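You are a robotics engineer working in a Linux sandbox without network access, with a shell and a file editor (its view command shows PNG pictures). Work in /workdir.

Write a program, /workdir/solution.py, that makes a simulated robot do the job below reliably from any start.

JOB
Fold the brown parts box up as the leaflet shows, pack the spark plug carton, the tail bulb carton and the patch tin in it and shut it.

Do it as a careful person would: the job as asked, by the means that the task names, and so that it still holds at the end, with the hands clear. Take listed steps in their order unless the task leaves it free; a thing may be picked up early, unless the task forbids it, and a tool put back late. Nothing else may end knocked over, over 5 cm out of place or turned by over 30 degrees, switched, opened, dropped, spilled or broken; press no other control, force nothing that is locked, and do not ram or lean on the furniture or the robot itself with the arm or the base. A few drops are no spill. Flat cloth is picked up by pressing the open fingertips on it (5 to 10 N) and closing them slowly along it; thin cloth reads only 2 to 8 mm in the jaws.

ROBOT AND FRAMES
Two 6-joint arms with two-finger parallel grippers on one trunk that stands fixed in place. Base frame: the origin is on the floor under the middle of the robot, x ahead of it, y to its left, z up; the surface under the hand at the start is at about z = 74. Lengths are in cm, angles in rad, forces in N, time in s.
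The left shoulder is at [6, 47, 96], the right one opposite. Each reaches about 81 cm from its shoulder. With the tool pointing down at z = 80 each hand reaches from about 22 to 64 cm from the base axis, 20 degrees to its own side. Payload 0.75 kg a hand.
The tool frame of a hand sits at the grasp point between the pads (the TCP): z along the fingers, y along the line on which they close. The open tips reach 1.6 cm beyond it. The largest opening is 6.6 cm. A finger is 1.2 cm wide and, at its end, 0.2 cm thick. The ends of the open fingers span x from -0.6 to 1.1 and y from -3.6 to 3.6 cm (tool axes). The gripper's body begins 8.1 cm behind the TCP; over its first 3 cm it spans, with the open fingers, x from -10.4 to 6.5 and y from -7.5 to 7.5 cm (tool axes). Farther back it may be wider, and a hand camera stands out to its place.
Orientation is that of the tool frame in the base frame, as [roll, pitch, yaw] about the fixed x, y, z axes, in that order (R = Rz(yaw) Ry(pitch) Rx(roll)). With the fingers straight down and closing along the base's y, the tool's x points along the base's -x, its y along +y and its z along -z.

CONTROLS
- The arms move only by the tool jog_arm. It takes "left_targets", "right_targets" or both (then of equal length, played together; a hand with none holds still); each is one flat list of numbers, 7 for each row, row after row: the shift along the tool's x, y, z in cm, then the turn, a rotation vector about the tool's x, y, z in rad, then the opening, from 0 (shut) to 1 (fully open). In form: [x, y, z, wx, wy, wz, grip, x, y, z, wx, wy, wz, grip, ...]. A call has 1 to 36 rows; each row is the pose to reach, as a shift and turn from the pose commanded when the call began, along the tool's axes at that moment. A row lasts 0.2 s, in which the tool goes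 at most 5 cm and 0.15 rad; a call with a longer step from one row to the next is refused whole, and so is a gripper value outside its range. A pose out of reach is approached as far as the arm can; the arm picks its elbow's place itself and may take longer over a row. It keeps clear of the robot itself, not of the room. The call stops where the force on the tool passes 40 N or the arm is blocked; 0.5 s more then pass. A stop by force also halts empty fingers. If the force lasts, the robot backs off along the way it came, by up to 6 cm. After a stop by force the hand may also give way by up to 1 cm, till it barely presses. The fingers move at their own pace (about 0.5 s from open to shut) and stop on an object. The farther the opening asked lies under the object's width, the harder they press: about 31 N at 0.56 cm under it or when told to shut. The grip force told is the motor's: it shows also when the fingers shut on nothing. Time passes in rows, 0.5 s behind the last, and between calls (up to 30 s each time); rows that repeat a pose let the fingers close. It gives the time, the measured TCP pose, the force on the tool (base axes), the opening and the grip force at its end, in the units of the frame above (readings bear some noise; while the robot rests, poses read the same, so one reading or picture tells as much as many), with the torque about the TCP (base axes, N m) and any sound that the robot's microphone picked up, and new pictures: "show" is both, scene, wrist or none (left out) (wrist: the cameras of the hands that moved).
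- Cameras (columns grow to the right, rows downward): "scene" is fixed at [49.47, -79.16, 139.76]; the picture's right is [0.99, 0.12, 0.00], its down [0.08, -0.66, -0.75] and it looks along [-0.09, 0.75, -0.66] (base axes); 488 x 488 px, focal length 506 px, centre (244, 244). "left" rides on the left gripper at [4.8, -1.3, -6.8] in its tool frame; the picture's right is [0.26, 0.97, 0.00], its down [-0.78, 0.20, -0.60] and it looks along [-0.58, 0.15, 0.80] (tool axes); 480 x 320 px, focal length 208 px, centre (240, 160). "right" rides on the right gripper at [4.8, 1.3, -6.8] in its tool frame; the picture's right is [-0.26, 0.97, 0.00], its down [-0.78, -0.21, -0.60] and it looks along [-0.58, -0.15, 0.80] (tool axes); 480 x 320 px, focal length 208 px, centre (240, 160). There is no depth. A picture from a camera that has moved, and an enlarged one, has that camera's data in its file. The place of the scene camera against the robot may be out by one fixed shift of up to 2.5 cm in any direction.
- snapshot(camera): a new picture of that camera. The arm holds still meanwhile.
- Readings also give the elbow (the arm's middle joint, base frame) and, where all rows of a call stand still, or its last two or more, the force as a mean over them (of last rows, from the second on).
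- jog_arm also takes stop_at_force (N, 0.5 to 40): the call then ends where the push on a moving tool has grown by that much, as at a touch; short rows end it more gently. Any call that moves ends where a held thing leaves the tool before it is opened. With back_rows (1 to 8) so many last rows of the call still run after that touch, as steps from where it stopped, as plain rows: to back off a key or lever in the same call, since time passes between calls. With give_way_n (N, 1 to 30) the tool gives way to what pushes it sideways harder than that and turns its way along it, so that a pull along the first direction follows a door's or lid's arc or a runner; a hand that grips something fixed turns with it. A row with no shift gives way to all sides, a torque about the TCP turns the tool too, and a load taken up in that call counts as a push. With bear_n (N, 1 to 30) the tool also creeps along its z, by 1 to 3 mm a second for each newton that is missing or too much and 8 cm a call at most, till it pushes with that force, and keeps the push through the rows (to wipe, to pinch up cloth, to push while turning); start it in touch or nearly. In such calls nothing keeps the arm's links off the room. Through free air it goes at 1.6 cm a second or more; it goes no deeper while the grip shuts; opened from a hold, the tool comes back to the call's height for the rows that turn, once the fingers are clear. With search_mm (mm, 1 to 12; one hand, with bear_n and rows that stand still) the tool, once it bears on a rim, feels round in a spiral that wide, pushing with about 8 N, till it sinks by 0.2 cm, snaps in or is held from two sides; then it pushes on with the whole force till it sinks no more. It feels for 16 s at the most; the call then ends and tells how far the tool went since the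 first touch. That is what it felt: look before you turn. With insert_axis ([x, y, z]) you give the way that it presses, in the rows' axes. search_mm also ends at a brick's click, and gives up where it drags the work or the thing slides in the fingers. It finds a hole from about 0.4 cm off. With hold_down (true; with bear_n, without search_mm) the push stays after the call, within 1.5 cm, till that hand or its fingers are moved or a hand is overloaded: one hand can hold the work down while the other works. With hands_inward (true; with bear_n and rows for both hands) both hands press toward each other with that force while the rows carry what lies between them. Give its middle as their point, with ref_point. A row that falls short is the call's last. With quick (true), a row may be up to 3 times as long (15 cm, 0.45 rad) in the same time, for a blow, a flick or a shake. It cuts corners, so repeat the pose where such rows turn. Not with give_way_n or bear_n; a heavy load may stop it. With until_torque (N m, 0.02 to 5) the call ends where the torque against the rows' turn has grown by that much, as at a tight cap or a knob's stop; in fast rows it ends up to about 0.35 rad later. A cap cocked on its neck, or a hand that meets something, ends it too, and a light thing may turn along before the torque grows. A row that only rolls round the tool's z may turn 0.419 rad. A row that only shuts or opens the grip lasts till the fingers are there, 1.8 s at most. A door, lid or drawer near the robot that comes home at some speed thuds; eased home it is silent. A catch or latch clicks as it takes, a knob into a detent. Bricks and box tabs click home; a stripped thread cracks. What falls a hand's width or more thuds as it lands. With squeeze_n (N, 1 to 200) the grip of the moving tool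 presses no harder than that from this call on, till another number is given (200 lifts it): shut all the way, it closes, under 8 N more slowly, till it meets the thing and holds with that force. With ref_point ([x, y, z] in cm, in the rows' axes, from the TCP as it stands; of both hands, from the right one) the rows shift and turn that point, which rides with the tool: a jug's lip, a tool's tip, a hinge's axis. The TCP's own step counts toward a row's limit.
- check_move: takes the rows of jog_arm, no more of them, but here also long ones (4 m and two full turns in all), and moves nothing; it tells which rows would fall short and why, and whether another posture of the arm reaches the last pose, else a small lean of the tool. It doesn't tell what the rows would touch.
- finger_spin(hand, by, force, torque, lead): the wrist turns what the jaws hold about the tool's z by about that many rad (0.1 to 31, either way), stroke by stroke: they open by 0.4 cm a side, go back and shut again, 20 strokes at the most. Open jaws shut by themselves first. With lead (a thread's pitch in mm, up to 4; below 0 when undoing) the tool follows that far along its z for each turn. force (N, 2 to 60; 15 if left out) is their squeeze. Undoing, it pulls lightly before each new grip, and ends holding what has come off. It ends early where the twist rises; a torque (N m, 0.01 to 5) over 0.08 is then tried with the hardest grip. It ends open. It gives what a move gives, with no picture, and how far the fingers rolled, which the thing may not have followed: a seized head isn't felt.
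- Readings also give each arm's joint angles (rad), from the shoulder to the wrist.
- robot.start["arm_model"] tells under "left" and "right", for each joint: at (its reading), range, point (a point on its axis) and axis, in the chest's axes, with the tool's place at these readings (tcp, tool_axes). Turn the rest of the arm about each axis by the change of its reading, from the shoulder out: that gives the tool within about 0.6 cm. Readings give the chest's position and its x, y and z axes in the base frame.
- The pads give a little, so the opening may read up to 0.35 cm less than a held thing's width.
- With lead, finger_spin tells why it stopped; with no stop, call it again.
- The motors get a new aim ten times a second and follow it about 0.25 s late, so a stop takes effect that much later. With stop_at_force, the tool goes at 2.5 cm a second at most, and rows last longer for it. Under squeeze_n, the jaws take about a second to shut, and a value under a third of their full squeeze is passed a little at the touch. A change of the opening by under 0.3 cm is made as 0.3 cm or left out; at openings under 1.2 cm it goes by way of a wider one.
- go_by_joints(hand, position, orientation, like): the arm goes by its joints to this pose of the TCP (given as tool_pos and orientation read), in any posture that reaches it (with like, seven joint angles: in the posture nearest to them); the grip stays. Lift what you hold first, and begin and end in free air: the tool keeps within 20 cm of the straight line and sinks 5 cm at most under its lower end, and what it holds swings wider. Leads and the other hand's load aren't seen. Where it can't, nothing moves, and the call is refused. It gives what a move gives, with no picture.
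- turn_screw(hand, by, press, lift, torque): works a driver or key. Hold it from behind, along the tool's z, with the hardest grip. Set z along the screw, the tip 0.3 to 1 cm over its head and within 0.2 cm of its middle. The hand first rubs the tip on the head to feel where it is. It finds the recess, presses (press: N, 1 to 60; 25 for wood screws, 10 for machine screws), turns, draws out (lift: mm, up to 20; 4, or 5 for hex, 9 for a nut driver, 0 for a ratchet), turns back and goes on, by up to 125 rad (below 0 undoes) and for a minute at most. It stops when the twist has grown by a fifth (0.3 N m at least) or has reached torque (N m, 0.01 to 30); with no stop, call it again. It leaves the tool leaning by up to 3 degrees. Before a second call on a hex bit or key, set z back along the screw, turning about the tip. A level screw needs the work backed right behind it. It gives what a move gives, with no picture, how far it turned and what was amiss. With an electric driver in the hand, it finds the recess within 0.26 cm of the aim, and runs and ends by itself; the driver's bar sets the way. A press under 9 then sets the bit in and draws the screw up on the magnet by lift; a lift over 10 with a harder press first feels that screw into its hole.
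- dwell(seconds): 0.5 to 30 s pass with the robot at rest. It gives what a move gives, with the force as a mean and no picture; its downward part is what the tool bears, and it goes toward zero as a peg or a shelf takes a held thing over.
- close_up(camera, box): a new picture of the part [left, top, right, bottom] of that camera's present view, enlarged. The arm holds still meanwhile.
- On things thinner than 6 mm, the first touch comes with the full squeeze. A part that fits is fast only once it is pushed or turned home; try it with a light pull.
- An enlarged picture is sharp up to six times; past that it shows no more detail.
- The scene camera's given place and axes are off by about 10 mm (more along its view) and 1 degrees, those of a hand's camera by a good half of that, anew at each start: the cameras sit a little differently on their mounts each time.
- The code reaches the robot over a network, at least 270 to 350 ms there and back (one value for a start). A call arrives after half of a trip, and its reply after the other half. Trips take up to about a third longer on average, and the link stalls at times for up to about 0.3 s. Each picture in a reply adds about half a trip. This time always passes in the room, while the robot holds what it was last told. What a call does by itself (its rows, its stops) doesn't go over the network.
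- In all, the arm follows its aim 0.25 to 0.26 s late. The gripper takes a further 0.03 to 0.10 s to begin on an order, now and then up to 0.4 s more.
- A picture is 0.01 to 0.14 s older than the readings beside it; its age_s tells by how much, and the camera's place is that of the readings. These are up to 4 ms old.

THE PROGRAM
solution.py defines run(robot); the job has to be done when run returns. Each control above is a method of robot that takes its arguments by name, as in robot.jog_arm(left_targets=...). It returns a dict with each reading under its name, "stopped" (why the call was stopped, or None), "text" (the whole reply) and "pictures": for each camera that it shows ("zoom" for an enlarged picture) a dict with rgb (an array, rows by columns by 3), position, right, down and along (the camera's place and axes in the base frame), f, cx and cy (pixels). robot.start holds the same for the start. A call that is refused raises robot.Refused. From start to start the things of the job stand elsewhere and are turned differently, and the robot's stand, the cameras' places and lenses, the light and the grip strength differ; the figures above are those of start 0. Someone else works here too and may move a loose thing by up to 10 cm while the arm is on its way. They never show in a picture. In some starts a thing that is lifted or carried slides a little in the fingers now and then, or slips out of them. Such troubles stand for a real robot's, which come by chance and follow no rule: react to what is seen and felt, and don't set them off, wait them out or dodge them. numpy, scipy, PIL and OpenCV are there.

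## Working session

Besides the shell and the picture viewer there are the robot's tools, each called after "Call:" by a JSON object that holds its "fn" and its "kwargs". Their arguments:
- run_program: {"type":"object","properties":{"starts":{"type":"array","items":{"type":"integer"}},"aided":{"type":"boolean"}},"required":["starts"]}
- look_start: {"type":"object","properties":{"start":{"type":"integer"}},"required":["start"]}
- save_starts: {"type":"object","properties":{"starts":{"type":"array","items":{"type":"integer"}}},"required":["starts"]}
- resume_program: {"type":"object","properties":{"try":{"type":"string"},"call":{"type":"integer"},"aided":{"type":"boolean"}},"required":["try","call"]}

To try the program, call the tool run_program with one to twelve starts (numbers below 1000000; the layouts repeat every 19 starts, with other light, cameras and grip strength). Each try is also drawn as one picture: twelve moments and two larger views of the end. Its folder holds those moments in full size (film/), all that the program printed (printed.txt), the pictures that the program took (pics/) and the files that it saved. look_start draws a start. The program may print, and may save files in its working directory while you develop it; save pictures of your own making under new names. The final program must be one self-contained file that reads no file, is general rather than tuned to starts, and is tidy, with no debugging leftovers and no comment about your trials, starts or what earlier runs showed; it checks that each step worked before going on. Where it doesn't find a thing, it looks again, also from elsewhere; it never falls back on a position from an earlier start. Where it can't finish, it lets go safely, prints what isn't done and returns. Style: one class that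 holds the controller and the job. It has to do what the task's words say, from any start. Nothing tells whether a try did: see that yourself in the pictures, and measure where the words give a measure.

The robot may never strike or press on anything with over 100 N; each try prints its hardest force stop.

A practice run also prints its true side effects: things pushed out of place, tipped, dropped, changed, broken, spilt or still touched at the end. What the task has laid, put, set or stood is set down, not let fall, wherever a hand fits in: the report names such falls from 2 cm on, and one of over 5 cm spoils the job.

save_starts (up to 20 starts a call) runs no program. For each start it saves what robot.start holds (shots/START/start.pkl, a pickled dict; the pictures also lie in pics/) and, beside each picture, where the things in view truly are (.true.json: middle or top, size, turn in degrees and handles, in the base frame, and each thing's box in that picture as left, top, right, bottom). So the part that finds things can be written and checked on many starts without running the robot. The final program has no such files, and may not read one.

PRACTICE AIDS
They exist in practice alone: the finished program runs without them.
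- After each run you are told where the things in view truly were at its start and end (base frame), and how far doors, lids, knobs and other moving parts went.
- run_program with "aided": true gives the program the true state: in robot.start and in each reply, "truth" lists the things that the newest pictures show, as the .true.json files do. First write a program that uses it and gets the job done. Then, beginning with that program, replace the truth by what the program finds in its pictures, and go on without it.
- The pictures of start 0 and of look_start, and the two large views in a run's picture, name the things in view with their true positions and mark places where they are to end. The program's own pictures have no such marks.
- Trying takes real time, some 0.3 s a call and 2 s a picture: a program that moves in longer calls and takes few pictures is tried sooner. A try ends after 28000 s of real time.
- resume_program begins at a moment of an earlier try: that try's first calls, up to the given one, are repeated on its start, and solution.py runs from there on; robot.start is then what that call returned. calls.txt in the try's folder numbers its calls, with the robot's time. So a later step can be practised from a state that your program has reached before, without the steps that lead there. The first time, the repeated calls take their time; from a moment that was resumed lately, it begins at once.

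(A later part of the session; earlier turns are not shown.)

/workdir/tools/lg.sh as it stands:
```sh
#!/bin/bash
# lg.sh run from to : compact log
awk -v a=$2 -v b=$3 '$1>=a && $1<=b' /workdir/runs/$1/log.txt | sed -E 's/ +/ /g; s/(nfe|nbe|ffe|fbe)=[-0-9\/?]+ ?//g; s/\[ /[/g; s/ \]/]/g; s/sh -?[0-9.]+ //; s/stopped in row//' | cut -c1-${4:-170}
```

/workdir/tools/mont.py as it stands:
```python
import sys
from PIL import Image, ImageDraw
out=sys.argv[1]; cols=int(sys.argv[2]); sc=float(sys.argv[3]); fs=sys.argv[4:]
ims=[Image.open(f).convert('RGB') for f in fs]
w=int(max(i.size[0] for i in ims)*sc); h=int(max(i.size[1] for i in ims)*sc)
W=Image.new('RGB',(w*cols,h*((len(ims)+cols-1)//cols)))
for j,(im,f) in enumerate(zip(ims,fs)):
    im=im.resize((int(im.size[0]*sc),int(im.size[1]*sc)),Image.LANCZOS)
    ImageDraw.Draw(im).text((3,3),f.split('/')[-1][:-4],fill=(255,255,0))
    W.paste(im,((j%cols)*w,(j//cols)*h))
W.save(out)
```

Call:
{"fn": "run_program", "kwargs": {"starts": [608,609,611,612,614,615,616,617,619,621,623,625], "aided": true}}

```text
start 608: the program ran to its end; ended at 1952 s after 808 calls; force stops 1, the hardest at 40 N; side effects: none; picture: runs/101_start608/film.png
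truly, at the start (base frame, cm): brown parts box middle [41.0, 0.4, 74.1], turned 140.0 degrees; spark plug carton middle [34.9, 30.4, 75.2], turned -156.0 degrees; brown parts box inside top [40.9, 0.3, 74.3], turned 140.0 degrees; tail bulb carton middle [50.9, 29.5, 75.3], turned -24.0 degrees; patch tin middle [48.5, -41.1, 75.0], turned -18.0 degrees; brown parts box back wall middle [34.4, -7.4, 74.1], turned to -0.0 degrees (shut 90.0, open 0.0); brown parts box lid middle [28.2, -14.9, 74.1], turned to -0.0 degrees (shut 90.0, open 0.0); brown parts box left back ear middle [43.9, -15.2, 74.1], turned to 0.0 degrees (shut 90.0, open 0.0); brown parts box left lid wing middle [36.6, -22.2, 74.1], turned to 0.0 degrees (shut 90.0, open 0.0); brown parts box right back ear middle [25.1, 0.4, 74.1], turned to 0.0 degrees (shut 90.0, open 0.0); brown parts box right lid wing middle [19.5, -8.0, 74.1], turned to 0.0 degrees (shut 90.0, open 0.0); brown parts box lid flap middle [22.3, -22.0, 74.1], turned to 0.0 degrees (shut 90.0, open 0.0); brown parts box left side middle [50.4, -7.4, 74.1], turned to 0.0 degrees (shut 90.0, open 0.0); brown parts box right side middle [31.6, 8.3, 74.1], turned to 0.0 degrees (shut 90.0, open 0.0); brown parts box right front ear middle [38.1, 16.1, 74.1], turned to -0.0 degrees (shut 90.0, open 0.0); brown parts box front wall middle [47.5, 8.3, 74.1], turned to -0.0 degrees (shut 90.0, open 0.0)
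truly, at the end (base frame, cm): brown parts box middle [41.3, 0.9, 74.1], turned 179.0 degrees; brown parts box back wall middle [41.2, -6.9, 76.7], turned to 87.7 degrees (shut 90.0, open 0.0); brown parts box right lid wing middle [32.2, 0.5, 77.0], turned to 92.0 degrees (shut 90.0, open 0.0); brown parts box right side middle [31.6, 1.0, 76.7], turned to 89.9 degrees (shut 90.0, open 0.0); brown parts box lid middle [41.3, 0.2, 79.0], turned to 94.4 degrees (shut 90.0, open 0.0); brown parts box right front ear middle [34.7, 8.3, 76.7], turned to 89.6 degrees (shut 90.0, open 0.0)
truly, parts that move: brown parts box back wall turns from 90 (shut) to 0 (open) degrees: -0 at the start, -2.3 to 90.5 on the way, 87.7 at the end; brown parts box lid turns from 90 (shut) to 0 (open) degrees: -0 at the start, -0.3 to 94.4 on the way, 94.4 at the end; brown parts box left back ear turns from 90 (shut) to 0 (open) degrees: 0 at the start, -27.9 to 147.5 on the way, 89.5 at the end; brown parts box left lid wing turns from 90 (shut) to 0 (open) degrees: 0 at the start, 0 to 159.5 on the way, 94.1 at the end; brown parts box right back ear turns from 90 (shut) to 0 (open) degrees: 0 at the start, -47.5 to 151 on the way, 89.5 at the end; brown parts box right lid wing turns from 90 (shut) to 0 (open) degrees: 0 at the start, 0 to 157.6 on the way, 92 at the end; brown parts box lid flap turns from 90 (shut) to 0 (open) degrees: 0 at the start, 0 to 109 on the way, 85.4 at the end; brown parts box left side turns from 90 (shut) to 0 (open) degrees: 0 at the start, 0 to 146.7 on the way, 89.7 at the end
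38 calibrate; 70 clear_table; 254 WITHDRAW the hand was stopped; 328 fold_sides; 411 fold_ears; 488 fold_front; 636 fold_lid_flaps; 673 raise_back; 749 pack; 806 shut; END back=88 lid=94 flap=85? nw=92 fw=94? box(41.3,0.9,179)t0

start 609: the program ran to its end; ended at 138 s after 110 calls; force stops 0; side effects: none; picture: runs/101_start609/film.png
truly, at the start (base frame, cm): brown parts box middle [41.2, -0.1, 74.1], turned 144.0 degrees; spark plug carton middle [30.3, 32.7, 75.2], turned -140.0 degrees; brown parts box inside top [41.1, -0.2, 74.3], turned 144.0 degrees; tail bulb carton middle [44.2, 29.4, 75.3], turned 157.0 degrees; patch tin middle [42.1, -42.8, 75.0], turned -33.0 degrees; brown parts box right front ear middle [37.5, 15.4, 74.1], turned to -0.0 degrees (shut 90.0, open 0.0); brown parts box right side middle [31.4, 7.2, 74.1], turned to 0.0 degrees (shut 90.0, open 0.0); brown parts box wall top middle [49.0, 10.5, 74.1], turned to -0.0 degrees (shut 90.0, open 0.0); brown parts box inner wall middle [50.7, 12.8, 74.1], turned to -0.0 degrees (shut 90.0, open 0.0); brown parts box front wall middle [47.3, 8.2, 74.1], turned to -0.0 degrees (shut 90.0, open 0.0); brown parts box back wall middle [35.2, -8.3, 74.1], turned to -0.0 degrees (shut 90.0, open 0.0); brown parts box lid middle [29.4, -16.1, 74.1], turned to -0.0 degrees (shut 90.0, open 0.0); brown parts box left lid wing middle [38.2, -23.0, 74.1], turned to 0.0 degrees (shut 90.0, open 0.0); brown parts box right lid wing middle [20.2, -9.8, 74.1], turned to 0.0 degrees (shut 90.0, open 0.0); brown parts box left back ear middle [45.0, -15.5, 74.1], turned to 0.0 degrees (shut 90.0, open 0.0); brown parts box right back ear middle [25.4, -1.0, 74.1], turned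 to 0.0 degrees (shut 90.0, open 0.0)
truly, at the end (base frame, cm): brown parts box middle [41.2, -0.1, 74.1], turned 144.0 degrees; spark plug carton middle [30.3, 32.7, 75.2], turned -140.0 degrees; brown parts box inside top [41.1, -0.2, 74.3], turned 144.0 degrees; tail bulb carton middle [44.2, 29.4, 75.3], turned 157.0 degrees; patch tin middle [42.1, -42.8, 75.0], turned -33.0 degrees; brown parts box lid flap middle [23.9, -23.6, 74.1], turned to 0.0 degrees (shut 90.0, open 0.0); brown parts box lid middle [29.4, -16.1, 74.1], turned to -0.0 degrees (shut 90.0, open 0.0); brown parts box left lid wing middle [38.2, -23.0, 74.1], turned to 0.0 degrees (shut 90.0, open 0.0); brown parts box right lid wing middle [20.2, -9.8, 74.1], turned to 0.0 degrees (shut 90.0, open 0.0); brown parts box back wall middle [35.2, -8.3, 74.1], turned to -0.0 degrees (shut 90.0, open 0.0); brown parts box left back ear middle [45.0, -15.5, 74.1], turned to 0.0 degrees (shut 90.0, open 0.0); brown parts box right back ear middle [25.4, -1.0, 74.1], turned to 0.0 degrees (shut 90.0, open 0.0); brown parts box right front ear middle [37.5, 15.4, 74.1], turned to -0.0 degrees (shut 90.0, open 0.0); brown parts box right side middle [31.4, 7.2, 74.1], turned to 0.0 degrees (shut 90.0, open 0.0)
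truly, parts that move: brown parts box right front ear turns from 90 (shut) to 0 (open) degrees: -0 at the start, -0 to -0 on the way, -0 at the end; brown parts box right side turns from 90 (shut) to 0 (open) degrees: 0 at the start, 0 to 0 on the way, 0 at the end; brown parts box wall top turns from 90 (shut) to 0 (open) degrees: -0 at the start, -0 to -0 on the way, -0 at the end; brown parts box inner wall turns from 90 (shut) to 0 (open) degrees: -0 at the start, -0 to -0 on the way, -0 at the end; brown parts box front wall turns from 90 (shut) to 0 (open) degrees: -0 at the start, -0 to -0 on the way, -0 at the end; brown parts box back wall turns from 90 (shut) to 0 (open) degrees: -0 at the start, -0 to -0 on the way, -0 at the end; brown parts box lid turns from 90 (shut) to 0 (open) degrees: -0 at the start, -0 to -0 on the way, -0 at the end; brown parts box left lid wing turns from 90 (shut) to 0 (open) degrees: 0 at the start, 0 to 0 on the way, 0 at the end
8 WITHDRAW the box is not seen; 27 WITHDRAW the box is not seen; 46 WITHDRAW the box is not seen; 65 WITHDRAW the box is not seen; 84 WITHDRAW the box is not seen; 103 WITHDRAW the box is not seen; 109 FAILED calibrate the box is not seen  box(41.2,-0.1,144)t0

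start 611: the program ran to its end; ended at 1824 s after 730 calls; force stops 0; side effects: none; picture: runs/101_start611/film.png
truly, at the start (base frame, cm): brown parts box middle [45.1, 3.0, 74.1], turned -168.0 degrees; spark plug carton middle [37.4, 37.3, 75.2], turned -154.0 degrees; brown parts box inside top [45.2, 2.8, 74.3], turned -168.0 degrees; tail bulb carton middle [46.9, 32.5, 75.3], turned -95.0 degrees; patch tin middle [31.0, -23.9, 75.0], turned 3.0 degrees; brown parts box right side middle [33.2, 0.5, 74.1], turned to 0.0 degrees (shut 90.0, open 0.0); brown parts box right back ear middle [35.2, -9.4, 74.1], turned to 0.0 degrees (shut 90.0, open 0.0); brown parts box back wall middle [47.2, -7.1, 74.1], turned to -0.0 degrees (shut 90.0, open 0.0); brown parts box right front ear middle [31.1, 10.6, 74.1], turned to -0.0 degrees (shut 90.0, open 0.0); brown parts box right lid wing middle [38.3, -19.1, 74.1], turned to 0.0 degrees (shut 90.0, open 0.0); brown parts box lid middle [49.1, -16.6, 74.1], turned to 0.0 degrees (shut 90.0, open 0.0); brown parts box front wall middle [43.1, 13.0, 74.1], turned to -0.0 degrees (shut 90.0, open 0.0); brown parts box wall top middle [42.5, 15.8, 74.1], turned to -0.0 degrees (shut 90.0, open 0.0); brown parts box inner wall middle [41.9, 18.6, 74.1], turned to -0.0 degrees (shut 90.0, open 0.0); brown parts box left side middle [57.1, 5.4, 74.1], turned to 0.0 degrees (shut 90.0, open 0.0); brown parts box left back ear middle [59.1, -4.6, 74.1], turned to 0.0 degrees (shut 90.0, open 0.0)
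truly, at the end (base frame, cm): 
truly, parts that move: brown parts box right side turns from 90 (shut) to 0 (open) degrees: 0 at the start, 0 to 149.2 on the way, 89.9 at the end; brown parts box right back ear turns from 90 (shut) to 0 (open) degrees: 0 at the start, -37.8 to 151.5 on the way, 89.5 at the end; brown parts box back wall turns from 90 (shut) to 0 (open) degrees: -0 at the start, -1.8 to 90.5 on the way, 87.6 at the end; brown parts box right front ear turns from 90 (shut) to 0 (open) degrees: -0 at the start, -37.9 to 151.4 on the way, 89.6 at the end; brown parts box right lid wing turns from 90 (shut) to 0 (open) degrees: 0 at the start, 0 to 152.8 on the way, 89.3 at the end; brown parts box lid turns from 90 (shut) to 0 (open) degrees: 0 at the start, -0.8 to 94.3 on the way, 94.3 at the end; brown parts box front wall turns from 90 (shut) to 0 (open) degrees: -0 at the start, -1.6 to 90.5 on the way, 89.5 at the end; brown parts box wall top turns from 90 (shut) to 0 (open) degrees: -0 at the start, -0 to 97.5 on the way, 81.9 at the end
40 calibrate; 84 clear_table; 286 fold_sides; 368 fold_ears; 440 fold_front; 560 fold_lid_flaps; 595 raise_back; 673 pack; 728 shut; END back=88? lid=94? flap=86? nw=89? fw=93? box(40.7,0.5,180)t0

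start 612: the program ran to its end; ended at 1957 s after 810 calls; force stops 0; side effects: none; picture: runs/101_start612/film.png
truly, at the start (base frame, cm): brown parts box middle [46.8, 9.3, 74.1], turned 155.0 degrees; spark plug carton middle [33.9, 34.6, 75.2], turned 39.0 degrees; brown parts box inside top [46.8, 9.1, 74.3], turned 155.0 degrees; tail bulb carton middle [43.3, 35.3, 75.3], turned -34.0 degrees; patch tin middle [54.6, -27.5, 75.0], turned -180.0 degrees; brown parts box right front ear middle [40.1, 23.7, 74.1], turned to -0.0 degrees (shut 90.0, open 0.0); brown parts box right lid wing middle [28.2, -4.4, 74.1], turned to 0.0 degrees (shut 90.0, open 0.0); brown parts box lid middle [38.4, -8.8, 74.1], turned to 0.0 degrees (shut 90.0, open 0.0); brown parts box back wall middle [42.5, 0.0, 74.1], turned to -0.0 degrees (shut 90.0, open 0.0); brown parts box right back ear middle [31.5, 5.2, 74.1], turned to 0.0 degrees (shut 90.0, open 0.0); brown parts box wall top middle [52.4, 21.2, 74.1], turned to -0.0 degrees (shut 90.0, open 0.0); brown parts box inner wall middle [53.6, 23.8, 74.1], turned to -0.0 degrees (shut 90.0, open 0.0); brown parts box front wall middle [51.2, 18.6, 74.1], turned to -0.0 degrees (shut 90.0, open 0.0); brown parts box right side middle [35.8, 14.4, 74.1], turned to 0.0 degrees (shut 90.0, open 0.0); brown parts box lid flap middle [34.5, -17.2, 74.1], turned to 0.0 degrees (shut 90.0, open 0.0); brown parts box left lid wing middle [48.4, -13.8, 74.1], turned to 0.0 degrees (shut 90.0, open 0.0)
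truly, at the end (base frame, cm): 
truly, parts that move: brown parts box right front ear turns from 90 (shut) to 0 (open) degrees: -0 at the start, -36.1 to 151.7 on the way, 89.6 at the end; brown parts box right lid wing turns from 90 (shut) to 0 (open) degrees: 0 at the start, 0 to 154.8 on the way, 90.5 at the end; brown parts box lid turns from 90 (shut) to 0 (open) degrees: 0 at the start, -1.2 to 94.5 on the way, 94.5 at the end; brown parts box back wall turns from 90 (shut) to 0 (open) degrees: -0 at the start, -2.2 to 90.5 on the way, 87.7 at the end; brown parts box right back ear turns from 90 (shut) to 0 (open) degrees: 0 at the start, -36 to 150.7 on the way, 89.5 at the end; brown parts box wall top turns from 90 (shut) to 0 (open) degrees: -0 at the start, -0.1 to 97.6 on the way, 82.9 at the end; brown parts box inner wall turns from 90 (shut) to 0 (open) degrees: -0 at the start, -1.2 to 109.4 on the way, 96.2 at the end; brown parts box front wall turns from 90 (shut) to 0 (open) degrees: -0 at the start, -2 to 90.5 on the way, 89.5 at the end
38 calibrate; 81 clear_table; 362 fold_sides; 445 fold_ears; 518 fold_front; 637 fold_lid_flaps; 675 raise_back; 754 pack; 808 shut; END back=88? lid=94? flap=85? nw=90? fw=94? box(40.1,0.2,179)t0

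start 614: the program ran to its end; ended at 1895 s after 768 calls; force stops 0; side effects: none; picture: runs/101_start614/film.png
truly, at the start (base frame, cm): brown parts box middle [47.3, 9.0, 74.1], turned 149.0 degrees; spark plug carton middle [37.5, 33.4, 75.2], turned 68.0 degrees; brown parts box inside top [47.2, 8.8, 74.3], turned 149.0 degrees; tail bulb carton middle [57.8, 36.0, 75.3], turned 88.0 degrees; patch tin middle [50.1, -28.6, 75.0], turned -137.0 degrees; brown parts box right lid wing middle [27.4, -2.8, 74.1], turned to 0.0 degrees (shut 90.0, open 0.0); brown parts box lid middle [37.2, -8.2, 74.1], turned to 0.0 degrees (shut 90.0, open 0.0); brown parts box right back ear middle [31.6, 6.4, 74.1], turned to 0.0 degrees (shut 90.0, open 0.0); brown parts box lid flap middle [32.5, -16.2, 74.1], turned to 0.0 degrees (shut 90.0, open 0.0); brown parts box back wall middle [42.1, 0.2, 74.1], turned to -0.0 degrees (shut 90.0, open 0.0); brown parts box right side middle [36.8, 15.2, 74.1], turned to 0.0 degrees (shut 90.0, open 0.0); brown parts box left lid wing middle [46.6, -14.1, 74.1], turned to 0.0 degrees (shut 90.0, open 0.0); brown parts box right front ear middle [42.0, 24.0, 74.1], turned to -0.0 degrees (shut 90.0, open 0.0); brown parts box left back ear middle [52.7, -6.0, 74.1], turned to 0.0 degrees (shut 90.0, open 0.0); brown parts box inner wall middle [55.4, 22.7, 74.1], turned to -0.0 degrees (shut 90.0, open 0.0); brown parts box wall top middle [54.0, 20.3, 74.1], turned to -0.0 degrees (shut 90.0, open 0.0)
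truly, at the end (base frame, cm): brown parts box middle [39.9, 0.9, 74.1], turned -179.0 degrees
truly, parts that move: brown parts box right lid wing turns from 90 (shut) to 0 (open) degrees: 0 at the start, 0 to 163.5 on the way, 96.6 at the end; brown parts box lid turns from 90 (shut) to 0 (open) degrees: 0 at the start, -0.5 to 92.8 on the way, 92.8 at the end; brown parts box right back ear turns from 90 (shut) to 0 (open) degrees: 0 at the start, -38.4 to 151.8 on the way, 89.5 at the end; brown parts box lid flap turns from 90 (shut) to 0 (open) degrees: 0 at the start, 0 to 106.1 on the way, 87 at the end; brown parts box back wall turns from 90 (shut) to 0 (open) degrees: -0 at the start, -2.7 to 90.5 on the way, 87.6 at the end; brown parts box right side turns from 90 (shut) to 0 (open) degrees: 0 at the start, 0 to 149.3 on the way, 89.8 at the end; brown parts box left lid wing turns from 90 (shut) to 0 (open) degrees: 0 at the start, 0 to 158.4 on the way, 94.7 at the end; brown parts box right front ear turns from 90 (shut) to 0 (open) degrees: -0 at the start, -38.4 to 151.6 on the way, 89.6 at the end
38 calibrate; 78 clear_table; 316 fold_sides; 384 fold_ears; 435 fold_front; 596 fold_lid_flaps; 632 raise_back; 709 pack; 766 shut; END back=88? lid=93? flap=87? nw=97? fw=95? box(39.9,0.9,181)t0

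start 615: the program ran to its end; ended at 2376 s after 985 calls; force stops 1, the hardest at 40 N; side effects: none; picture: runs/101_start615/film.png
truly, at the start (base frame, cm): brown parts box middle [39.2, 11.3, 74.1], turned -149.0 degrees; spark plug carton middle [32.6, 51.9, 75.2], turned 81.0 degrees; brown parts box inside top [39.3, 11.2, 74.3], turned -149.0 degrees; tail bulb carton middle [59.4, 38.6, 75.3], turned 76.0 degrees; patch tin middle [42.4, -25.3, 75.0], turned -12.0 degrees; brown parts box right back ear middle [33.9, -3.7, 74.1], turned to 0.0 degrees (shut 90.0, open 0.0); brown parts box right side middle [28.7, 5.1, 74.1], turned to 0.0 degrees (shut 90.0, open 0.0); brown parts box left front ear middle [44.5, 26.3, 74.1], turned to -0.0 degrees (shut 90.0, open 0.0); brown parts box inner wall middle [31.1, 25.0, 74.1], turned to -0.0 degrees (shut 90.0, open 0.0); brown parts box wall top middle [32.6, 22.6, 74.1], turned to -0.0 degrees (shut 90.0, open 0.0); brown parts box front wall middle [34.0, 20.1, 74.1], turned to -0.0 degrees (shut 90.0, open 0.0); brown parts box right lid wing middle [39.9, -11.8, 74.1], turned to 0.0 degrees (shut 90.0, open 0.0); brown parts box back wall middle [44.4, 2.5, 74.1], turned to -0.0 degrees (shut 90.0, open 0.0); brown parts box right front ear middle [23.5, 13.9, 74.1], turned to -0.0 degrees (shut 90.0, open 0.0); brown parts box left side middle [49.8, 17.5, 74.1], turned to 0.0 degrees (shut 90.0, open 0.0); brown parts box lid middle [49.4, -5.9, 74.1], turned to 0.0 degrees (shut 90.0, open 0.0)
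truly, at the end (base frame, cm): brown parts box middle [38.5, 1.2, 74.1], turned 160.0 degrees; spark plug carton middle [39.1, -2.5, 75.5], turned -111.0 degrees; brown parts box inside top [38.4, 1.0, 74.3], turned 160.0 degrees; tail bulb carton middle [43.2, -2.5, 75.6], turned -112.0 degrees; patch tin middle [33.5, 0.2, 75.3], turned 63.0 degrees; brown parts box lid flap middle [30.8, -19.8, 87.3], turned to 45.9 degrees (shut 90.0, open 0.0); brown parts box right lid wing middle [24.3, -11.1, 81.5], turned to 94.9 degrees (shut 90.0, open 0.0); brown parts box lid middle [32.4, -15.3, 80.0], turned to 41.0 degrees (shut 90.0, open 0.0); brown parts box left lid wing middle [41.5, -17.4, 81.5], turned to 87.9 degrees (shut 90.0, open 0.0); brown parts box right back ear middle [29.5, -3.4, 76.7], turned to 88.0 degrees (shut 90.0, open 0.0); brown parts box back wall middle [34.9, -8.4, 74.4], turned to 6.2 degrees (shut 90.0, open 0.0); brown parts box left back ear middle [42.3, -8.1, 76.7], turned to 87.4 degrees (shut 90.0, open 0.0)
truly, parts that move: brown parts box right back ear turns from 90 (shut) to 0 (open) degrees: 0 at the start, -51.7 to 151.4 on the way, 88 at the end; brown parts box right side turns from 90 (shut) to 0 (open) degrees: 0 at the start, 0 to 153 on the way, 89.9 at the end; brown parts box left front ear turns from 90 (shut) to 0 (open) degrees: -0 at the start, -27.9 to 147.8 on the way, 89.6 at the end; brown parts box inner wall turns from 90 (shut) to 0 (open) degrees: -0 at the start, -1.1 to 107.5 on the way, 95.5 at the end; brown parts box wall top turns from 90 (shut) to 0 (open) degrees: -0 at the start, -0 to 97.6 on the way, 83.6 at the end; brown parts box front wall turns from 90 (shut) to 0 (open) degrees: -0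 at the start, -1.6 to 90.5 on the way, 89.5 at the end; brown parts box right lid wing turns from 90 (shut) to 0 (open) degrees: 0 at the start, 0 to 159.4 on the way, 94.9 at the end; brown parts box back wall turns from 90 (shut) to 0 (open) degrees: -0 at the start, -1.9 to 82.6 on the way, 6.2 at the end
38 calibrate; 67 clear_table; 247 WITHDRAW the hand was stopped; 352 fold_sides; 423 fold_ears; 490 fold_front; 629 fold_lid_flaps; 663 raise_back; 746 pack; 774 WITHDRAW the lid has not come over; 801 WITHDRAW the lid has not come over; 842 WITHDRAW the box has moved; 881 WITHDRAW the box has moved; 935 WITHDRAW the lid has not come over; 978 WITHDRAW the box has moved; 984 FAILED shut the box has moved back=6 lid=41 flap=46 nw=95 fw=88 box(38.5,1.2,160)t0

start 616: the program ran to its end; ended at 2023 s after 833 calls; force stops 0; side effects: none; picture: runs/101_start616/film.png
truly, at the start (base frame, cm): brown parts box middle [41.2, -2.0, 74.1], turned -157.0 degrees; spark plug carton middle [38.1, 38.7, 75.2], turned 15.0 degrees; brown parts box inside top [41.3, -2.2, 74.3], turned -157.0 degrees; tail bulb carton middle [47.7, 28.5, 75.3], turned -175.0 degrees; patch tin middle [49.1, -41.9, 75.0], turned 65.0 degrees; brown parts box right side middle [29.9, -6.8, 74.1], turned to 0.0 degrees (shut 90.0, open 0.0); brown parts box right back ear middle [33.9, -16.1, 74.1], turned to 0.0 degrees (shut 90.0, open 0.0); brown parts box back wall middle [45.1, -11.5, 74.1], turned to -0.0 degrees (shut 90.0, open 0.0); brown parts box inner wall middle [35.0, 12.7, 74.1], turned to -0.0 degrees (shut 90.0, open 0.0); brown parts box wall top middle [36.1, 10.1, 74.1], turned to -0.0 degrees (shut 90.0, open 0.0); brown parts box front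 wall middle [37.2, 7.4, 74.1], turned to -0.0 degrees (shut 90.0, open 0.0); brown parts box right front ear middle [26.0, 2.7, 74.1], turned to -0.0 degrees (shut 90.0, open 0.0); brown parts box right lid wing middle [38.7, -25.0, 74.1], turned to 0.0 degrees (shut 90.0, open 0.0); brown parts box lid middle [48.9, -20.4, 74.1], turned to 0.0 degrees (shut 90.0, open 0.0); brown parts box left front ear middle [48.5, 12.1, 74.1], turned to -0.0 degrees (shut 90.0, open 0.0); brown parts box left side middle [52.5, 2.7, 74.1], turned to 0.0 degrees (shut 90.0, open 0.0)
truly, at the end (base frame, cm): brown parts box middle [40.6, 0.8, 74.1], turned -180.0 degrees
truly, parts that move: brown parts box right side turns from 90 (shut) to 0 (open) degrees: 0 at the start, 0 to 150 on the way, 89.9 at the end; brown parts box right back ear turns from 90 (shut) to 0 (open) degrees: 0 at the start, -41.4 to 150.1 on the way, 89.5 at the end; brown parts box back wall turns from 90 (shut) to 0 (open) degrees: -0 at the start, -2.2 to 90.5 on the way, 87.6 at the end; brown parts box inner wall turns from 90 (shut) to 0 (open) degrees: -0 at the start, -1.1 to 108.5 on the way, 90.1 at the end; brown parts box wall top turns from 90 (shut) to 0 (open) degrees: -0 at the start, -0.2 to 97.4 on the way, 89.1 at the end; brown parts box front wall turns from 90 (shut) to 0 (open) degrees: -0 at the start, -1.5 to 90.6 on the way, 89.4 at the end; brown parts box right front ear turns from 90 (shut) to 0 (open) degrees: -0 at the start, -41.4 to 151.7 on the way, 89.6 at the end; brown parts box right lid wing turns from 90 (shut) to 0 (open) degrees: 0 at the start, 0 to 164.5 on the way, 97.2 at the end
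40 calibrate; 83 clear_table; 309 fold_sides; 384 fold_ears; 510 fold_front; 664 fold_lid_flaps; 702 raise_back; 776 pack; 831 shut; END back=88? lid=93? flap=87? nw=97? fw=93? box(40.6,0.8,180)t0

start 617: the program ran to its end; ended at 1684 s after 718 calls; force stops 0; side effects: none; picture: runs/101_start617/film.png
truly, at the start (base frame, cm): brown parts box middle [43.6, 6.5, 74.1], turned -172.0 degrees; spark plug carton middle [57.2, 31.6, 75.2], turned 135.0 degrees; brown parts box inside top [43.7, 6.3, 74.3], turned -172.0 degrees; tail bulb carton middle [42.2, 47.0, 75.3], turned 47.0 degrees; patch tin middle [43.3, -35.9, 75.0], turned -130.0 degrees; brown parts box right back ear middle [33.0, -5.3, 74.1], turned to 0.0 degrees (shut 90.0, open 0.0); brown parts box right side middle [31.5, 4.8, 74.1], turned to 0.0 degrees (shut 90.0, open 0.0); brown parts box back wall middle [45.1, -3.6, 74.1], turned to -0.0 degrees (shut 90.0, open 0.0); brown parts box right lid wing middle [35.5, -15.1, 74.1], turned to 0.0 degrees (shut 90.0, open 0.0); brown parts box inner wall middle [41.4, 22.3, 74.1], turned to -0.0 degrees (shut 90.0, open 0.0); brown parts box wall top middle [41.8, 19.5, 74.1], turned to -0.0 degrees (shut 90.0, open 0.0); brown parts box front wall middle [42.2, 16.6, 74.1], turned to -0.0 degrees (shut 90.0, open 0.0); brown parts box lid middle [46.5, -13.2, 74.1], turned to 0.0 degrees (shut 90.0, open 0.0); brown parts box right front ear middle [30.1, 14.9, 74.1], turned to -0.0 degrees (shut 90.0, open 0.0); brown parts box left front ear middle [54.3, 18.4, 74.1], turned to -0.0 degrees (shut 90.0, open 0.0); brown parts box left back ear middle [57.2, -1.8, 74.1], turned to 0.0 degrees (shut 90.0,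 open 0.0)
truly, at the end (base frame, cm): brown parts box wall top middle [40.7, 7.3, 79.3], turned to 80.1 degrees (shut 90.0, open 0.0)
truly, parts that move: brown parts box right back ear turns from 90 (shut) to 0 (open) degrees: 0 at the start, -27.9 to 151.9 on the way, 89.5 at the end; brown parts box right side turns from 90 (shut) to 0 (open) degrees: 0 at the start, 0 to 146.8 on the way, 89.7 at the end; brown parts box back wall turns from 90 (shut) to 0 (open) degrees: -0 at the start, -1.6 to 90.5 on the way, 89 at the end; brown parts box right lid wing turns from 90 (shut) to 0 (open) degrees: 0 at the start, 0 to 157.9 on the way, 92.4 at the end; brown parts box inner wall turns from 90 (shut) to 0 (open) degrees: -0 at the start, -1 to 108.8 on the way, 98.9 at the end; brown parts box wall top turns from 90 (shut) to 0 (open) degrees: -0 at the start, -0 to 97.2 on the way, 80.1 at the end; brown parts box front wall turns from 90 (shut) to 0 (open) degrees: -0 at the start, -2.5 to 90.7 on the way, 89.5 at the end; brown parts box lid turns from 90 (shut) to 0 (open) degrees: 0 at the start, -0.6 to 92.1 on the way, 92.1 at the end
46 calibrate; 80 clear_table; 262 fold_sides; 347 fold_ears; 405 fold_front; 514 fold_lid_flaps; 553 raise_back; 660 pack; 716 shut; END back=89? lid=92? flap=88? nw=92? fw=90? box(40.6,0.0,179)t0

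start 619: the program ran to its end; ended at 2038 s after 837 calls; force stops 0; side effects: none; picture: runs/101_start619/film.png
truly, at the start (base frame, cm): brown parts box middle [44.5, 6.3, 74.1], turned 180.0 degrees; spark plug carton middle [37.9, 43.3, 75.2], turned -113.0 degrees; brown parts box inside top [44.5, 6.1, 74.3], turned 180.0 degrees; tail bulb carton middle [64.9, 19.1, 75.3], turned 61.0 degrees; brown parts box right back ear middle [32.2, -3.8, 74.1], turned to 0.0 degrees (shut 90.0, open 0.0); brown parts box right lid wing middle [33.2, -13.9, 74.1], turned to 0.0 degrees (shut 90.0, open 0.0); brown parts box back wall middle [44.4, -3.9, 74.1], turned to -0.0 degrees (shut 90.0, open 0.0); brown parts box lid middle [44.3, -13.6, 74.1], turned to 0.0 degrees (shut 90.0, open 0.0); brown parts box right side middle [32.3, 6.4, 74.1], turned to 0.0 degrees (shut 90.0, open 0.0); brown parts box lid flap middle [44.3, -22.9, 74.1], turned to 0.0 degrees (shut 90.0, open 0.0); brown parts box left lid wing middle [55.5, -14.0, 74.1], turned to 0.0 degrees (shut 90.0, open 0.0); brown parts box left back ear middle [56.6, -4.0, 74.1], turned to 0.0 degrees (shut 90.0, open 0.0); brown parts box right front ear middle [32.3, 16.6, 74.1], turned to -0.0 degrees (shut 90.0, open 0.0); brown parts box inner wall middle [44.6, 22.2, 74.1], turned to -0.0 degrees (shut 90.0, open 0.0); brown parts box wall top middle [44.6, 19.4, 74.1], turned to -0.0 degrees (shut 90.0, open 0.0); brown parts box front wall middle [44.5, 16.5, 74.1], turned to -0.0 degrees (shut 90.0, open 0.0)
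truly, at the end (base frame, cm): brown parts box middle [41.7, 1.2, 74.1], turned -179.0 degrees; brown parts box right back ear middle [35.1, -6.3, 76.7], turned to 89.5 degrees (shut 90.0, open 0.0)
truly, parts that move: brown parts box right back ear turns from 90 (shut) to 0 (open) degrees: 0 at the start, -54.5 to 151.7 on the way, 89.5 at the end; brown parts box right lid wing turns from 90 (shut) to 0 (open) degrees: 0 at the start, 0 to 158.6 on the way, 92.8 at the end; brown parts box back wall turns from 90 (shut) to 0 (open) degrees: -0 at the start, -2.5 to 90.5 on the way, 89 at the end; brown parts box lid turns from 90 (shut) to 0 (open) degrees: 0 at the start, -0.5 to 93.3 on the way, 93.3 at the end; brown parts box right side turns from 90 (shut) to 0 (open) degrees: 0 at the start, 0 to 153.7 on the way, 89.9 at the end; brown parts box lid flap turns from 90 (shut) to 0 (open) degrees: 0 at the start, 0 to 105.8 on the way, 86.7 at the end; brown parts box left lid wing turns from 90 (shut) to 0 (open) degrees: 0 at the start, 0 to 160 on the way, 94.2 at the end; brown parts box left back ear turns from 90 (shut) to 0 (open) degrees: 0 at the start, -19.6 to 147.7 on the way, 90 at the end
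40 calibrate; 61 clear_table; 301 fold_sides; 388 fold_ears; 494 fold_front; 661 fold_lid_flaps; 698 raise_back; 778 pack; 835 shut; END back=89? lid=93? flap=87? nw=93? fw=94? box(41.7,1.2,181)t0

start 621: the program ran to its end; ended at 2008 s after 807 calls; force stops 0; side effects: none; picture: runs/101_start621/film.png
truly, at the start (base frame, cm): brown parts box middle [45.4, 19.5, 74.1], turned 152.0 degrees; spark plug carton middle [53.9, 46.3, 75.2], turned 87.0 degrees; brown parts box inside top [45.3, 19.4, 74.3], turned 152.0 degrees; tail bulb carton middle [39.5, 42.8, 75.3], turned -116.0 degrees; patch tin middle [43.4, -30.0, 75.0], turned -143.0 degrees; brown parts box right front ear middle [39.3, 34.3, 74.1], turned to -0.0 degrees (shut 90.0, open 0.0); brown parts box lid flap middle [31.9, -6.3, 74.1], turned to 0.0 degrees (shut 90.0, open 0.0); brown parts box right lid wing middle [26.1, 6.7, 74.1], turned to 0.0 degrees (shut 90.0, open 0.0); brown parts box lid middle [36.2, 1.9, 74.1], turned to 0.0 degrees (shut 90.0, open 0.0); brown parts box right side middle [34.6, 25.2, 74.1], turned to 0.0 degrees (shut 90.0, open 0.0); brown parts box inner wall middle [52.8, 33.7, 74.1], turned to -0.0 degrees (shut 90.0, open 0.0); brown parts box wall top middle [51.5, 31.2, 74.1], turned to -0.0 degrees (shut 90.0, open 0.0); brown parts box back wall middle [40.7, 10.5, 74.1], turned to -0.0 degrees (shut 90.0, open 0.0); brown parts box front wall middle [50.1, 28.6, 74.1], turned to -0.0 degrees (shut 90.0, open 0.0); brown parts box right back ear middle [29.9, 16.2, 74.1], turned to 0.0 degrees (shut 90.0, open 0.0); brown parts box left lid wing middle [45.9, -3.6, 74.1], turned to 0.0 degrees (shut 90.0, open 0.0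)
truly, at the end (base frame, cm): brown parts box wall top middle [40.8, 7.5, 79.3], turned to 80.6 degrees (shut 90.0, open 0.0)
truly, parts that move: brown parts box right front ear turns from 90 (shut) to 0 (open) degrees: -0 at the start, -46.4 to 151.7 on the way, 89.6 at the end; brown parts box lid flap turns from 90 (shut) to 0 (open) degrees: 0 at the start, 0 to 108.9 on the way, 88.5 at the end; brown parts box right lid wing turns from 90 (shut) to 0 (open) degrees: 0 at the start, 0 to 161.7 on the way, 94.1 at the end; brown parts box lid turns from 90 (shut) to 0 (open) degrees: 0 at the start, -0.3 to 91.7 on the way, 91.7 at the end; brown parts box right side turns from 90 (shut) to 0 (open) degrees: 0 at the start, 0 to 151.3 on the way, 90 at the end; brown parts box inner wall turns from 90 (shut) to 0 (open) degrees: -0 at the start, -0 to 105.8 on the way, 98.5 at the end; brown parts box wall top turns from 90 (shut) to 0 (open) degrees: -0 at the start, -0.1 to 97.4 on the way, 80.6 at the end; brown parts box back wall turns from 90 (shut) to 0 (open) degrees: -0 at the start, -1.5 to 90.5 on the way, 90.2 at the end
38 calibrate; 54 clear_table; 331 fold_sides; 412 fold_ears; 469 fold_front; 644 fold_lid_flaps; 670 raise_back; 750 pack; 805 shut; END back=90? lid=92? flap=88? nw=94? fw=88? box(40.8,0.1,180)t0

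start 623: the program ran to its end; ended at 1890 s after 767 calls; force stops 1, the hardest at 40 N; side effects: none; picture: runs/101_start623/film.png
truly, at the start (base frame, cm): brown parts box middle [39.9, 0.5, 74.1], turned -163.0 degrees; spark plug carton middle [39.3, 38.8, 75.2], turned 155.0 degrees; brown parts box inside top [39.9, 0.3, 74.3], turned -163.0 degrees; tail bulb carton middle [35.6, 28.6, 75.3], turned 108.0 degrees; patch tin middle [30.5, -37.9, 75.0], turned 158.0 degrees; brown parts box right back ear middle [31.2, -12.8, 74.1], turned to 0.0 degrees (shut 90.0, open 0.0); brown parts box right side middle [28.2, -3.1, 74.1], turned to 0.0 degrees (shut 90.0, open 0.0); brown parts box back wall middle [42.9, -9.3, 74.1], turned to -0.0 degrees (shut 90.0, open 0.0); brown parts box right lid wing middle [35.1, -22.2, 74.1], turned to 0.0 degrees (shut 90.0, open 0.0); brown parts box lid middle [45.7, -18.6, 74.1], turned to 0.0 degrees (shut 90.0, open 0.0); brown parts box inner wall middle [35.2, 15.7, 74.1], turned to -0.0 degrees (shut 90.0, open 0.0); brown parts box right front ear middle [25.2, 6.7, 74.1], turned to -0.0 degrees (shut 90.0, open 0.0); brown parts box wall top middle [36.0, 13.0, 74.1], turned to -0.0 degrees (shut 90.0, open 0.0); brown parts box front wall middle [36.9, 10.2, 74.1], turned to -0.0 degrees (shut 90.0, open 0.0); brown parts box left front ear middle [48.5, 13.8, 74.1], turned to -0.0 degrees (shut 90.0, open 0.0); brown parts box left back ear middle [54.5, -5.7, 74.1], turned to 0.0 degrees (shut 90.0, open 0.0)
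truly, at the end (base frame, cm): brown parts box middle [40.9, 0.8, 74.1], turned -180.0 degrees
truly, parts that move: brown parts box right back ear turns from 90 (shut) to 0 (open) degrees: 0 at the start, -40.2 to 151.4 on the way, 89.5 at the end; brown parts box right side turns from 90 (shut) to 0 (open) degrees: 0 at the start, 0 to 149.6 on the way, 89.8 at the end; brown parts box back wall turns from 90 (shut) to 0 (open) degrees: -0 at the start, -1.6 to 90.5 on the way, 88.1 at the end; brown parts box right lid wing turns from 90 (shut) to 0 (open) degrees: 0 at the start, 0 to 162.7 on the way, 95.1 at the end; brown parts box lid turns from 90 (shut) to 0 (open) degrees: 0 at the start, -0.1 to 93.4 on the way, 93.4 at the end; brown parts box inner wall turns from 90 (shut) to 0 (open) degrees: -0 at the start, -0.7 to 109.2 on the way, 98.8 at the end; brown parts box right front ear turns from 90 (shut) to 0 (open) degrees: -0 at the start, -40.3 to 151.3 on the way, 89.6 at the end; brown parts box wall top turns from 90 (shut) to 0 (open) degrees: -0 at the start, -0 to 97.4 on the way, 80.2 at the end
46 calibrate; 86 clear_table; 243 WITHDRAW the hand was stopped; 309 fold_sides; 379 fold_ears; 441 fold_front; 569 fold_lid_flaps; 606 raise_back; 707 pack; 765 shut; END back=88? lid=93? flap=86? nw=95? fw=94? box(40.9,0.8,180)t0

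start 625: the program ran to its end; ended at 1954 s after 813 calls; force stops 0; side effects: none; picture: runs/101_start625/film.png
truly, at the start (base frame, cm): brown parts box middle [39.6, 4.1, 74.1], turned -160.0 degrees; spark plug carton middle [32.5, 31.2, 75.2], turned 96.0 degrees; brown parts box inside top [39.6, 4.0, 74.3], turned -160.0 degrees; tail bulb carton middle [46.8, 35.1, 75.3], turned -47.0 degrees; patch tin middle [33.7, -30.9, 75.0], turned 126.0 degrees; brown parts box right back ear middle [31.5, -9.5, 74.1], turned to 0.0 degrees (shut 90.0, open 0.0); brown parts box right lid wing middle [35.8, -18.7, 74.1], turned to 0.0 degrees (shut 90.0, open 0.0); brown parts box back wall middle [43.0, -5.5, 74.1], turned to -0.0 degrees (shut 90.0, open 0.0); brown parts box inner wall middle [34.3, 19.2, 74.1], turned to -0.0 degrees (shut 90.0, open 0.0); brown parts box right side middle [28.1, 0.1, 74.1], turned to 0.0 degrees (shut 90.0, open 0.0); brown parts box wall top middle [35.2, 16.5, 74.1], turned to -0.0 degrees (shut 90.0, open 0.0); brown parts box lid middle [46.2, -14.6, 74.1], turned to 0.0 degrees (shut 90.0, open 0.0); brown parts box left front ear middle [47.7, 17.9, 74.1], turned to -0.0 degrees (shut 90.0, open 0.0); brown parts box front wall middle [36.2, 13.8, 74.1], turned to -0.0 degrees (shut 90.0, open 0.0); brown parts box lid flap middle [49.3, -23.4, 74.1], turned to 0.0 degrees (shut 90.0, open 0.0); brown parts box right front ear middle [24.7, 9.7, 74.1], turned to -0.0 degrees (shut 90.0, open 0.0)
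truly, at the end (base frame, cm): brown parts box middle [40.5, 1.2, 74.1], turned -179.0 degrees; brown parts box back wall middle [40.5, -6.6, 76.7], turned to 87.5 degrees (shut 90.0, open 0.0); brown parts box right lid wing middle [31.3, 0.7, 77.4], turned to 91.6 degrees (shut 90.0, open 0.0); brown parts box right side middle [30.8, 1.0, 76.7], turned to 89.8 degrees (shut 90.0, open 0.0); brown parts box lid middle [40.5, 0.4, 79.3], turned to 91.7 degrees (shut 90.0, open 0.0); brown parts box right front ear middle [33.6, 8.4, 76.7], turned to 89.6 degrees (shut 90.0, open 0.0)
truly, parts that move: brown parts box right back ear turns from 90 (shut) to 0 (open) degrees: 0 at the start, -33.6 to 151.2 on the way, 89.4 at the end; brown parts box right lid wing turns from 90 (shut) to 0 (open) degrees: 0 at the start, 0 to 156.9 on the way, 91.6 at the end; brown parts box back wall turns from 90 (shut) to 0 (open) degrees: -0 at the start, -2.9 to 90.5 on the way, 87.5 at the end; brown parts box inner wall turns from 90 (shut) to 0 (open) degrees: -0 at the start, -1.2 to 108.1 on the way, 97 at the end; brown parts box right side turns from 90 (shut) to 0 (open) degrees: 0 at the start, 0 to 147.6 on the way, 89.8 at the end; brown parts box wall top turns from 90 (shut) to 0 (open) degrees: -0 at the start, -0 to 97.4 on the way, 82.1 at the end; brown parts box lid turns from 90 (shut) to 0 (open) degrees: 0 at the start, -0.7 to 91.7 on the way, 91.7 at the end; brown parts box left front ear turns from 90 (shut) to 0 (open) degrees: -0 at the start, -21.8 to 150.4 on the way, 89.6 at the end
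36 calibrate; 79 clear_table; 296 fold_sides; 380 fold_ears; 464 fold_front; 626 fold_lid_flaps; 664 raise_back; 756 pack; 811 shut; END back=88 lid=92 flap=88? nw=92 fw=95? box(40.5,1.2,181)t0
```

```bash
cd /workdir; tools/lg.sh 101_start609 0 30 220; ls runs/101_start609/pics | grep png | head -20 | tr '\n' ' '; cd runs/101_start609/pics; python3 /workdir/tools/mont.py /tmp/m.png 4 0.6 $(ls *.png | sed -n '3,10p'); cd /workdir; tools/lg.sh 101_start615 746 845 210
```

```text
 0 == calibrate t=0
 8 WITHDRAW box(41.2,-0.1,144)t0
 27 WITHDRAW box(41.2,-0.1,144)t0
000_left.png 000_right.png 000_scene.png 002_scene.png 003_zoom.png 004_zoom.png 005_scene.png 006_left.png 007_right.png 008_zoom.png 017_zoom.png 018_scene.png 019_left.png 020_right.png 021_zoom.png 023_scene.png 024_zoom.png 025_zoom.png 026_scene.png 027_left.png 746 spot spark plug carton left (array([33.8, -8. , 74.6]), array([0.05, -0.]), 1)
746 done pack back=31 flap=56 nw=95 fw=88 box(33.0,-6.3,163)t0
746 saved pack
746 == shut t=1758
748 NOTE right hand out of reach, approached as far as the arm can: row 7 (row 7: the arm would meet the robot's body; short by 0
750 look ('back',) moved 0.2 pose [33.5 -6.2 163.5] err [0.47 0.14 0.45] share 0.92 [102, 99, 71, 53, 50, 32, 29] front=90/90 top=90/81 inner=90/98 back=29/31 flap=58/56 ns=87/90 nw=95/95 fs=92/90 fw=89/88
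760 look () moved 0.2 pose [41. 0.1 179.7] err [0.2 0.04 0.71] share 0.98 [81] front=90/90 top=90/82 inner=90/97 back=30/30 flap=58/56 ns=87/90 nw=95/95 fs=92/90 fw=89/88
772 l [13. 17. -40. 4.2] in [9.46 19.79] out [12.69 17.09] w 4.21 F [0 0 -2] back=31 flap=56? nw=95? fw=88 box(40.8,0.1,179)t0
774 look ('lid',) moved 0.2 pose [41.1 0.2 179.8] err [0.31 0.14 0.84] share 0.79 [36] front=91/90 top=90/82 inner=90/97 back=97/31 flap=58/56 ns=78/90 nw=95/95 fs=92/90 fw=89/88
774 WITHDRAW back=31 flap=56? nw=95? fw=88 box(40.8,0.1,179)t0
785 look () moved 0.1 pose [41.1 0.2 179.8] err [0.28 0.08 0.81] share 0.60 [0, 0, 0] front=91/90 top=90/82 inner=90/97 back=97/31 flap=58/56 ns=78/90 nw=95/95 fs=92/90 fw=89/88
788 look ('back',) moved 0.3 pose [41.1 0.5 179.8] err [0.25 0.37 0.83] share 1.00 [85, 86, 49, 1, 12, 6, 7] front=92/90 top=90/82 inner=90/97 back=31/31 flap=57/56 ns=78/90 nw=96/95 fs=90/90 fw=89/88
799 l [13. 17. -40. 4.2] in [9.56 19.78] out [12.71 17.14] w 4.12 F [0 -1 -2] lid=106 flap=57 nw=99 fw=97 box(40.5,0.0,178)t0
801 look ('lid',) moved 0.6 pose [40.9 0.2 178.4] err [0.36 0.22 0.35] share 0.85 [55] front=90/90 top=90/82 inner=90/97 back=94/-0 lid=21/106 flap=57/57 ns=70/90 nw=96/99 fs=91/90 fw=89/97
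801 WITHDRAW lid=106 flap=57 nw=99 fw=97 box(40.5,0.0,178)t0
812 look () moved 2.8 pose [39.2 0.7 172.6] err [0.25 0.15 0.6] share 0.60 [0, -1, -1] front=90/90 top=90/82 inner=90/97 back=94/18 lid=21/61 flap=57/56 ns=69/90 nw=96/95 fs=92/90 fw=89/88
815 look ('back',) moved 0.2 pose [39.2 0.5 172.5] err [0.28 0.02 0.47] share 1.00 [8, 0, 85, 124, 124, 16, -13] front=90/90 top=90/82 inner=90/97 back=18/18 lid=61/61 flap=59/56 ns=71/90 nw=94/95 fs=91/90 fw=9
824 look () moved 0.3 pose [40.8 -0.1 179.3] err [0.25 0.04 0.31] share 0.99 [58] front=90/90 top=90/82 inner=90/97 back=16/17 lid=59/61 flap=59/56 ns=71/90 nw=94/95 fs=92/90 fw=91/88
832 look ('back',) moved 0.7 pose [40.8 0.4 178.1] err [0.27 0.14 0.12] share 0.98 [72] front=90/90 top=90/82 inner=90/97 back=16/16 lid=60/60 flap=59/56 ns=75/90 nw=95/95 fs=92/90 fw=89/88
834 r [17.15 13.28 -45. 0.] in [15.25 13.39] out [15.27 13.37] w 0.02 F [2 2 0] back=17 lid=62 flap=56 nw=95? fw=88 box(40.5,0.3,178)t0
842 look ('back',) moved 5.8 pose [38.2 -0.1 159.7] err [0.3 -0.01 0.73] share 0.56 [-43, 15, 15] front=90/90 top=90/82 inner=90/97 back=33/5 lid=2/42 flap=74/46 ns=75/90 nw=95/95 fs=91/90 fw=89/88
842 WITHDRAW back=5 lid=42 flap=46 nw=95 fw=88? box(37.9,-0.1,159)t0
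```

View /tmp/m.png

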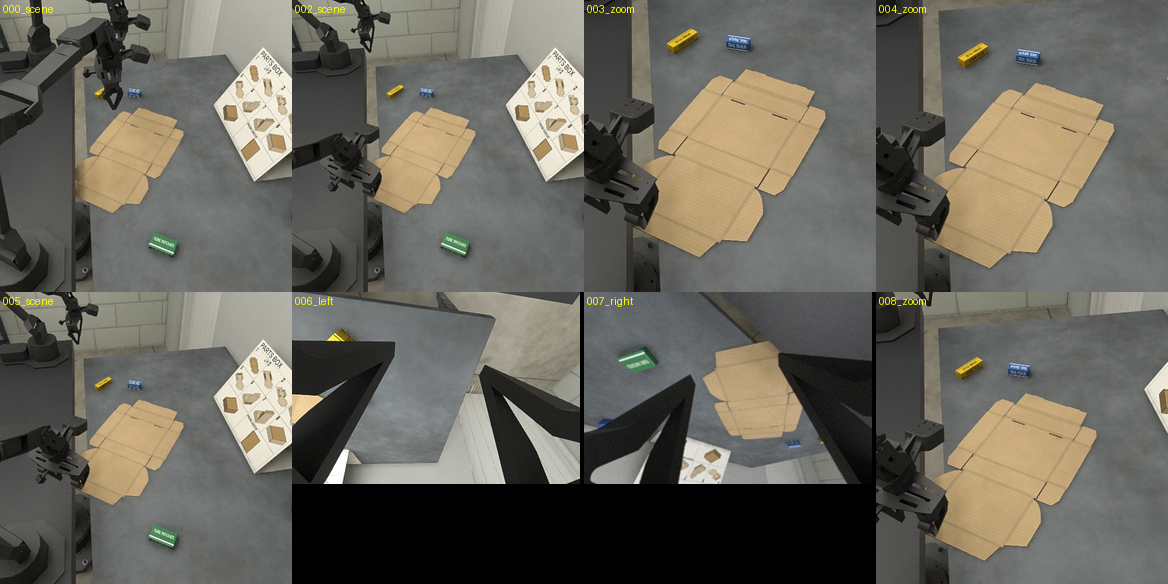

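Call:
{"fn": "save_starts", "kwargs": {"starts": [608,609,611,612,614,615,616,617,619,621,623,625]}}

```text
shots/608: start.pkl, pics/000_scene.true.json, pics/000_right.true.json, pics/000_left.true.json
shots/609: start.pkl, pics/000_scene.true.json, pics/000_right.true.json, pics/000_left.true.json
shots/611: start.pkl, pics/000_scene.true.json, pics/000_right.true.json, pics/000_left.true.json
shots/612: start.pkl, pics/000_scene.true.json, pics/000_right.true.json, pics/000_left.true.json
shots/614: start.pkl, pics/000_scene.true.json, pics/000_right.true.json, pics/000_left.true.json
shots/615: start.pkl, pics/000_scene.true.json, pics/000_right.true.json, pics/000_left.true.json
shots/616: start.pkl, pics/000_scene.true.json, pics/000_right.true.json, pics/000_left.true.json
shots/617: start.pkl, pics/000_scene.true.json, pics/000_right.true.json, pics/000_left.true.json
shots/619: start.pkl, pics/000_scene.true.json, pics/000_right.true.json, pics/000_left.true.json
shots/621: start.pkl, pics/000_scene.true.json, pics/000_right.true.json, pics/000_left.true.json
shots/623: start.pkl, pics/000_scene.true.json, pics/000_right.true.json, pics/000_left.true.json
shots/625: start.pkl, pics/000_scene.true.json, pics/000_right.true.json, pics/000_left.true.json
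```

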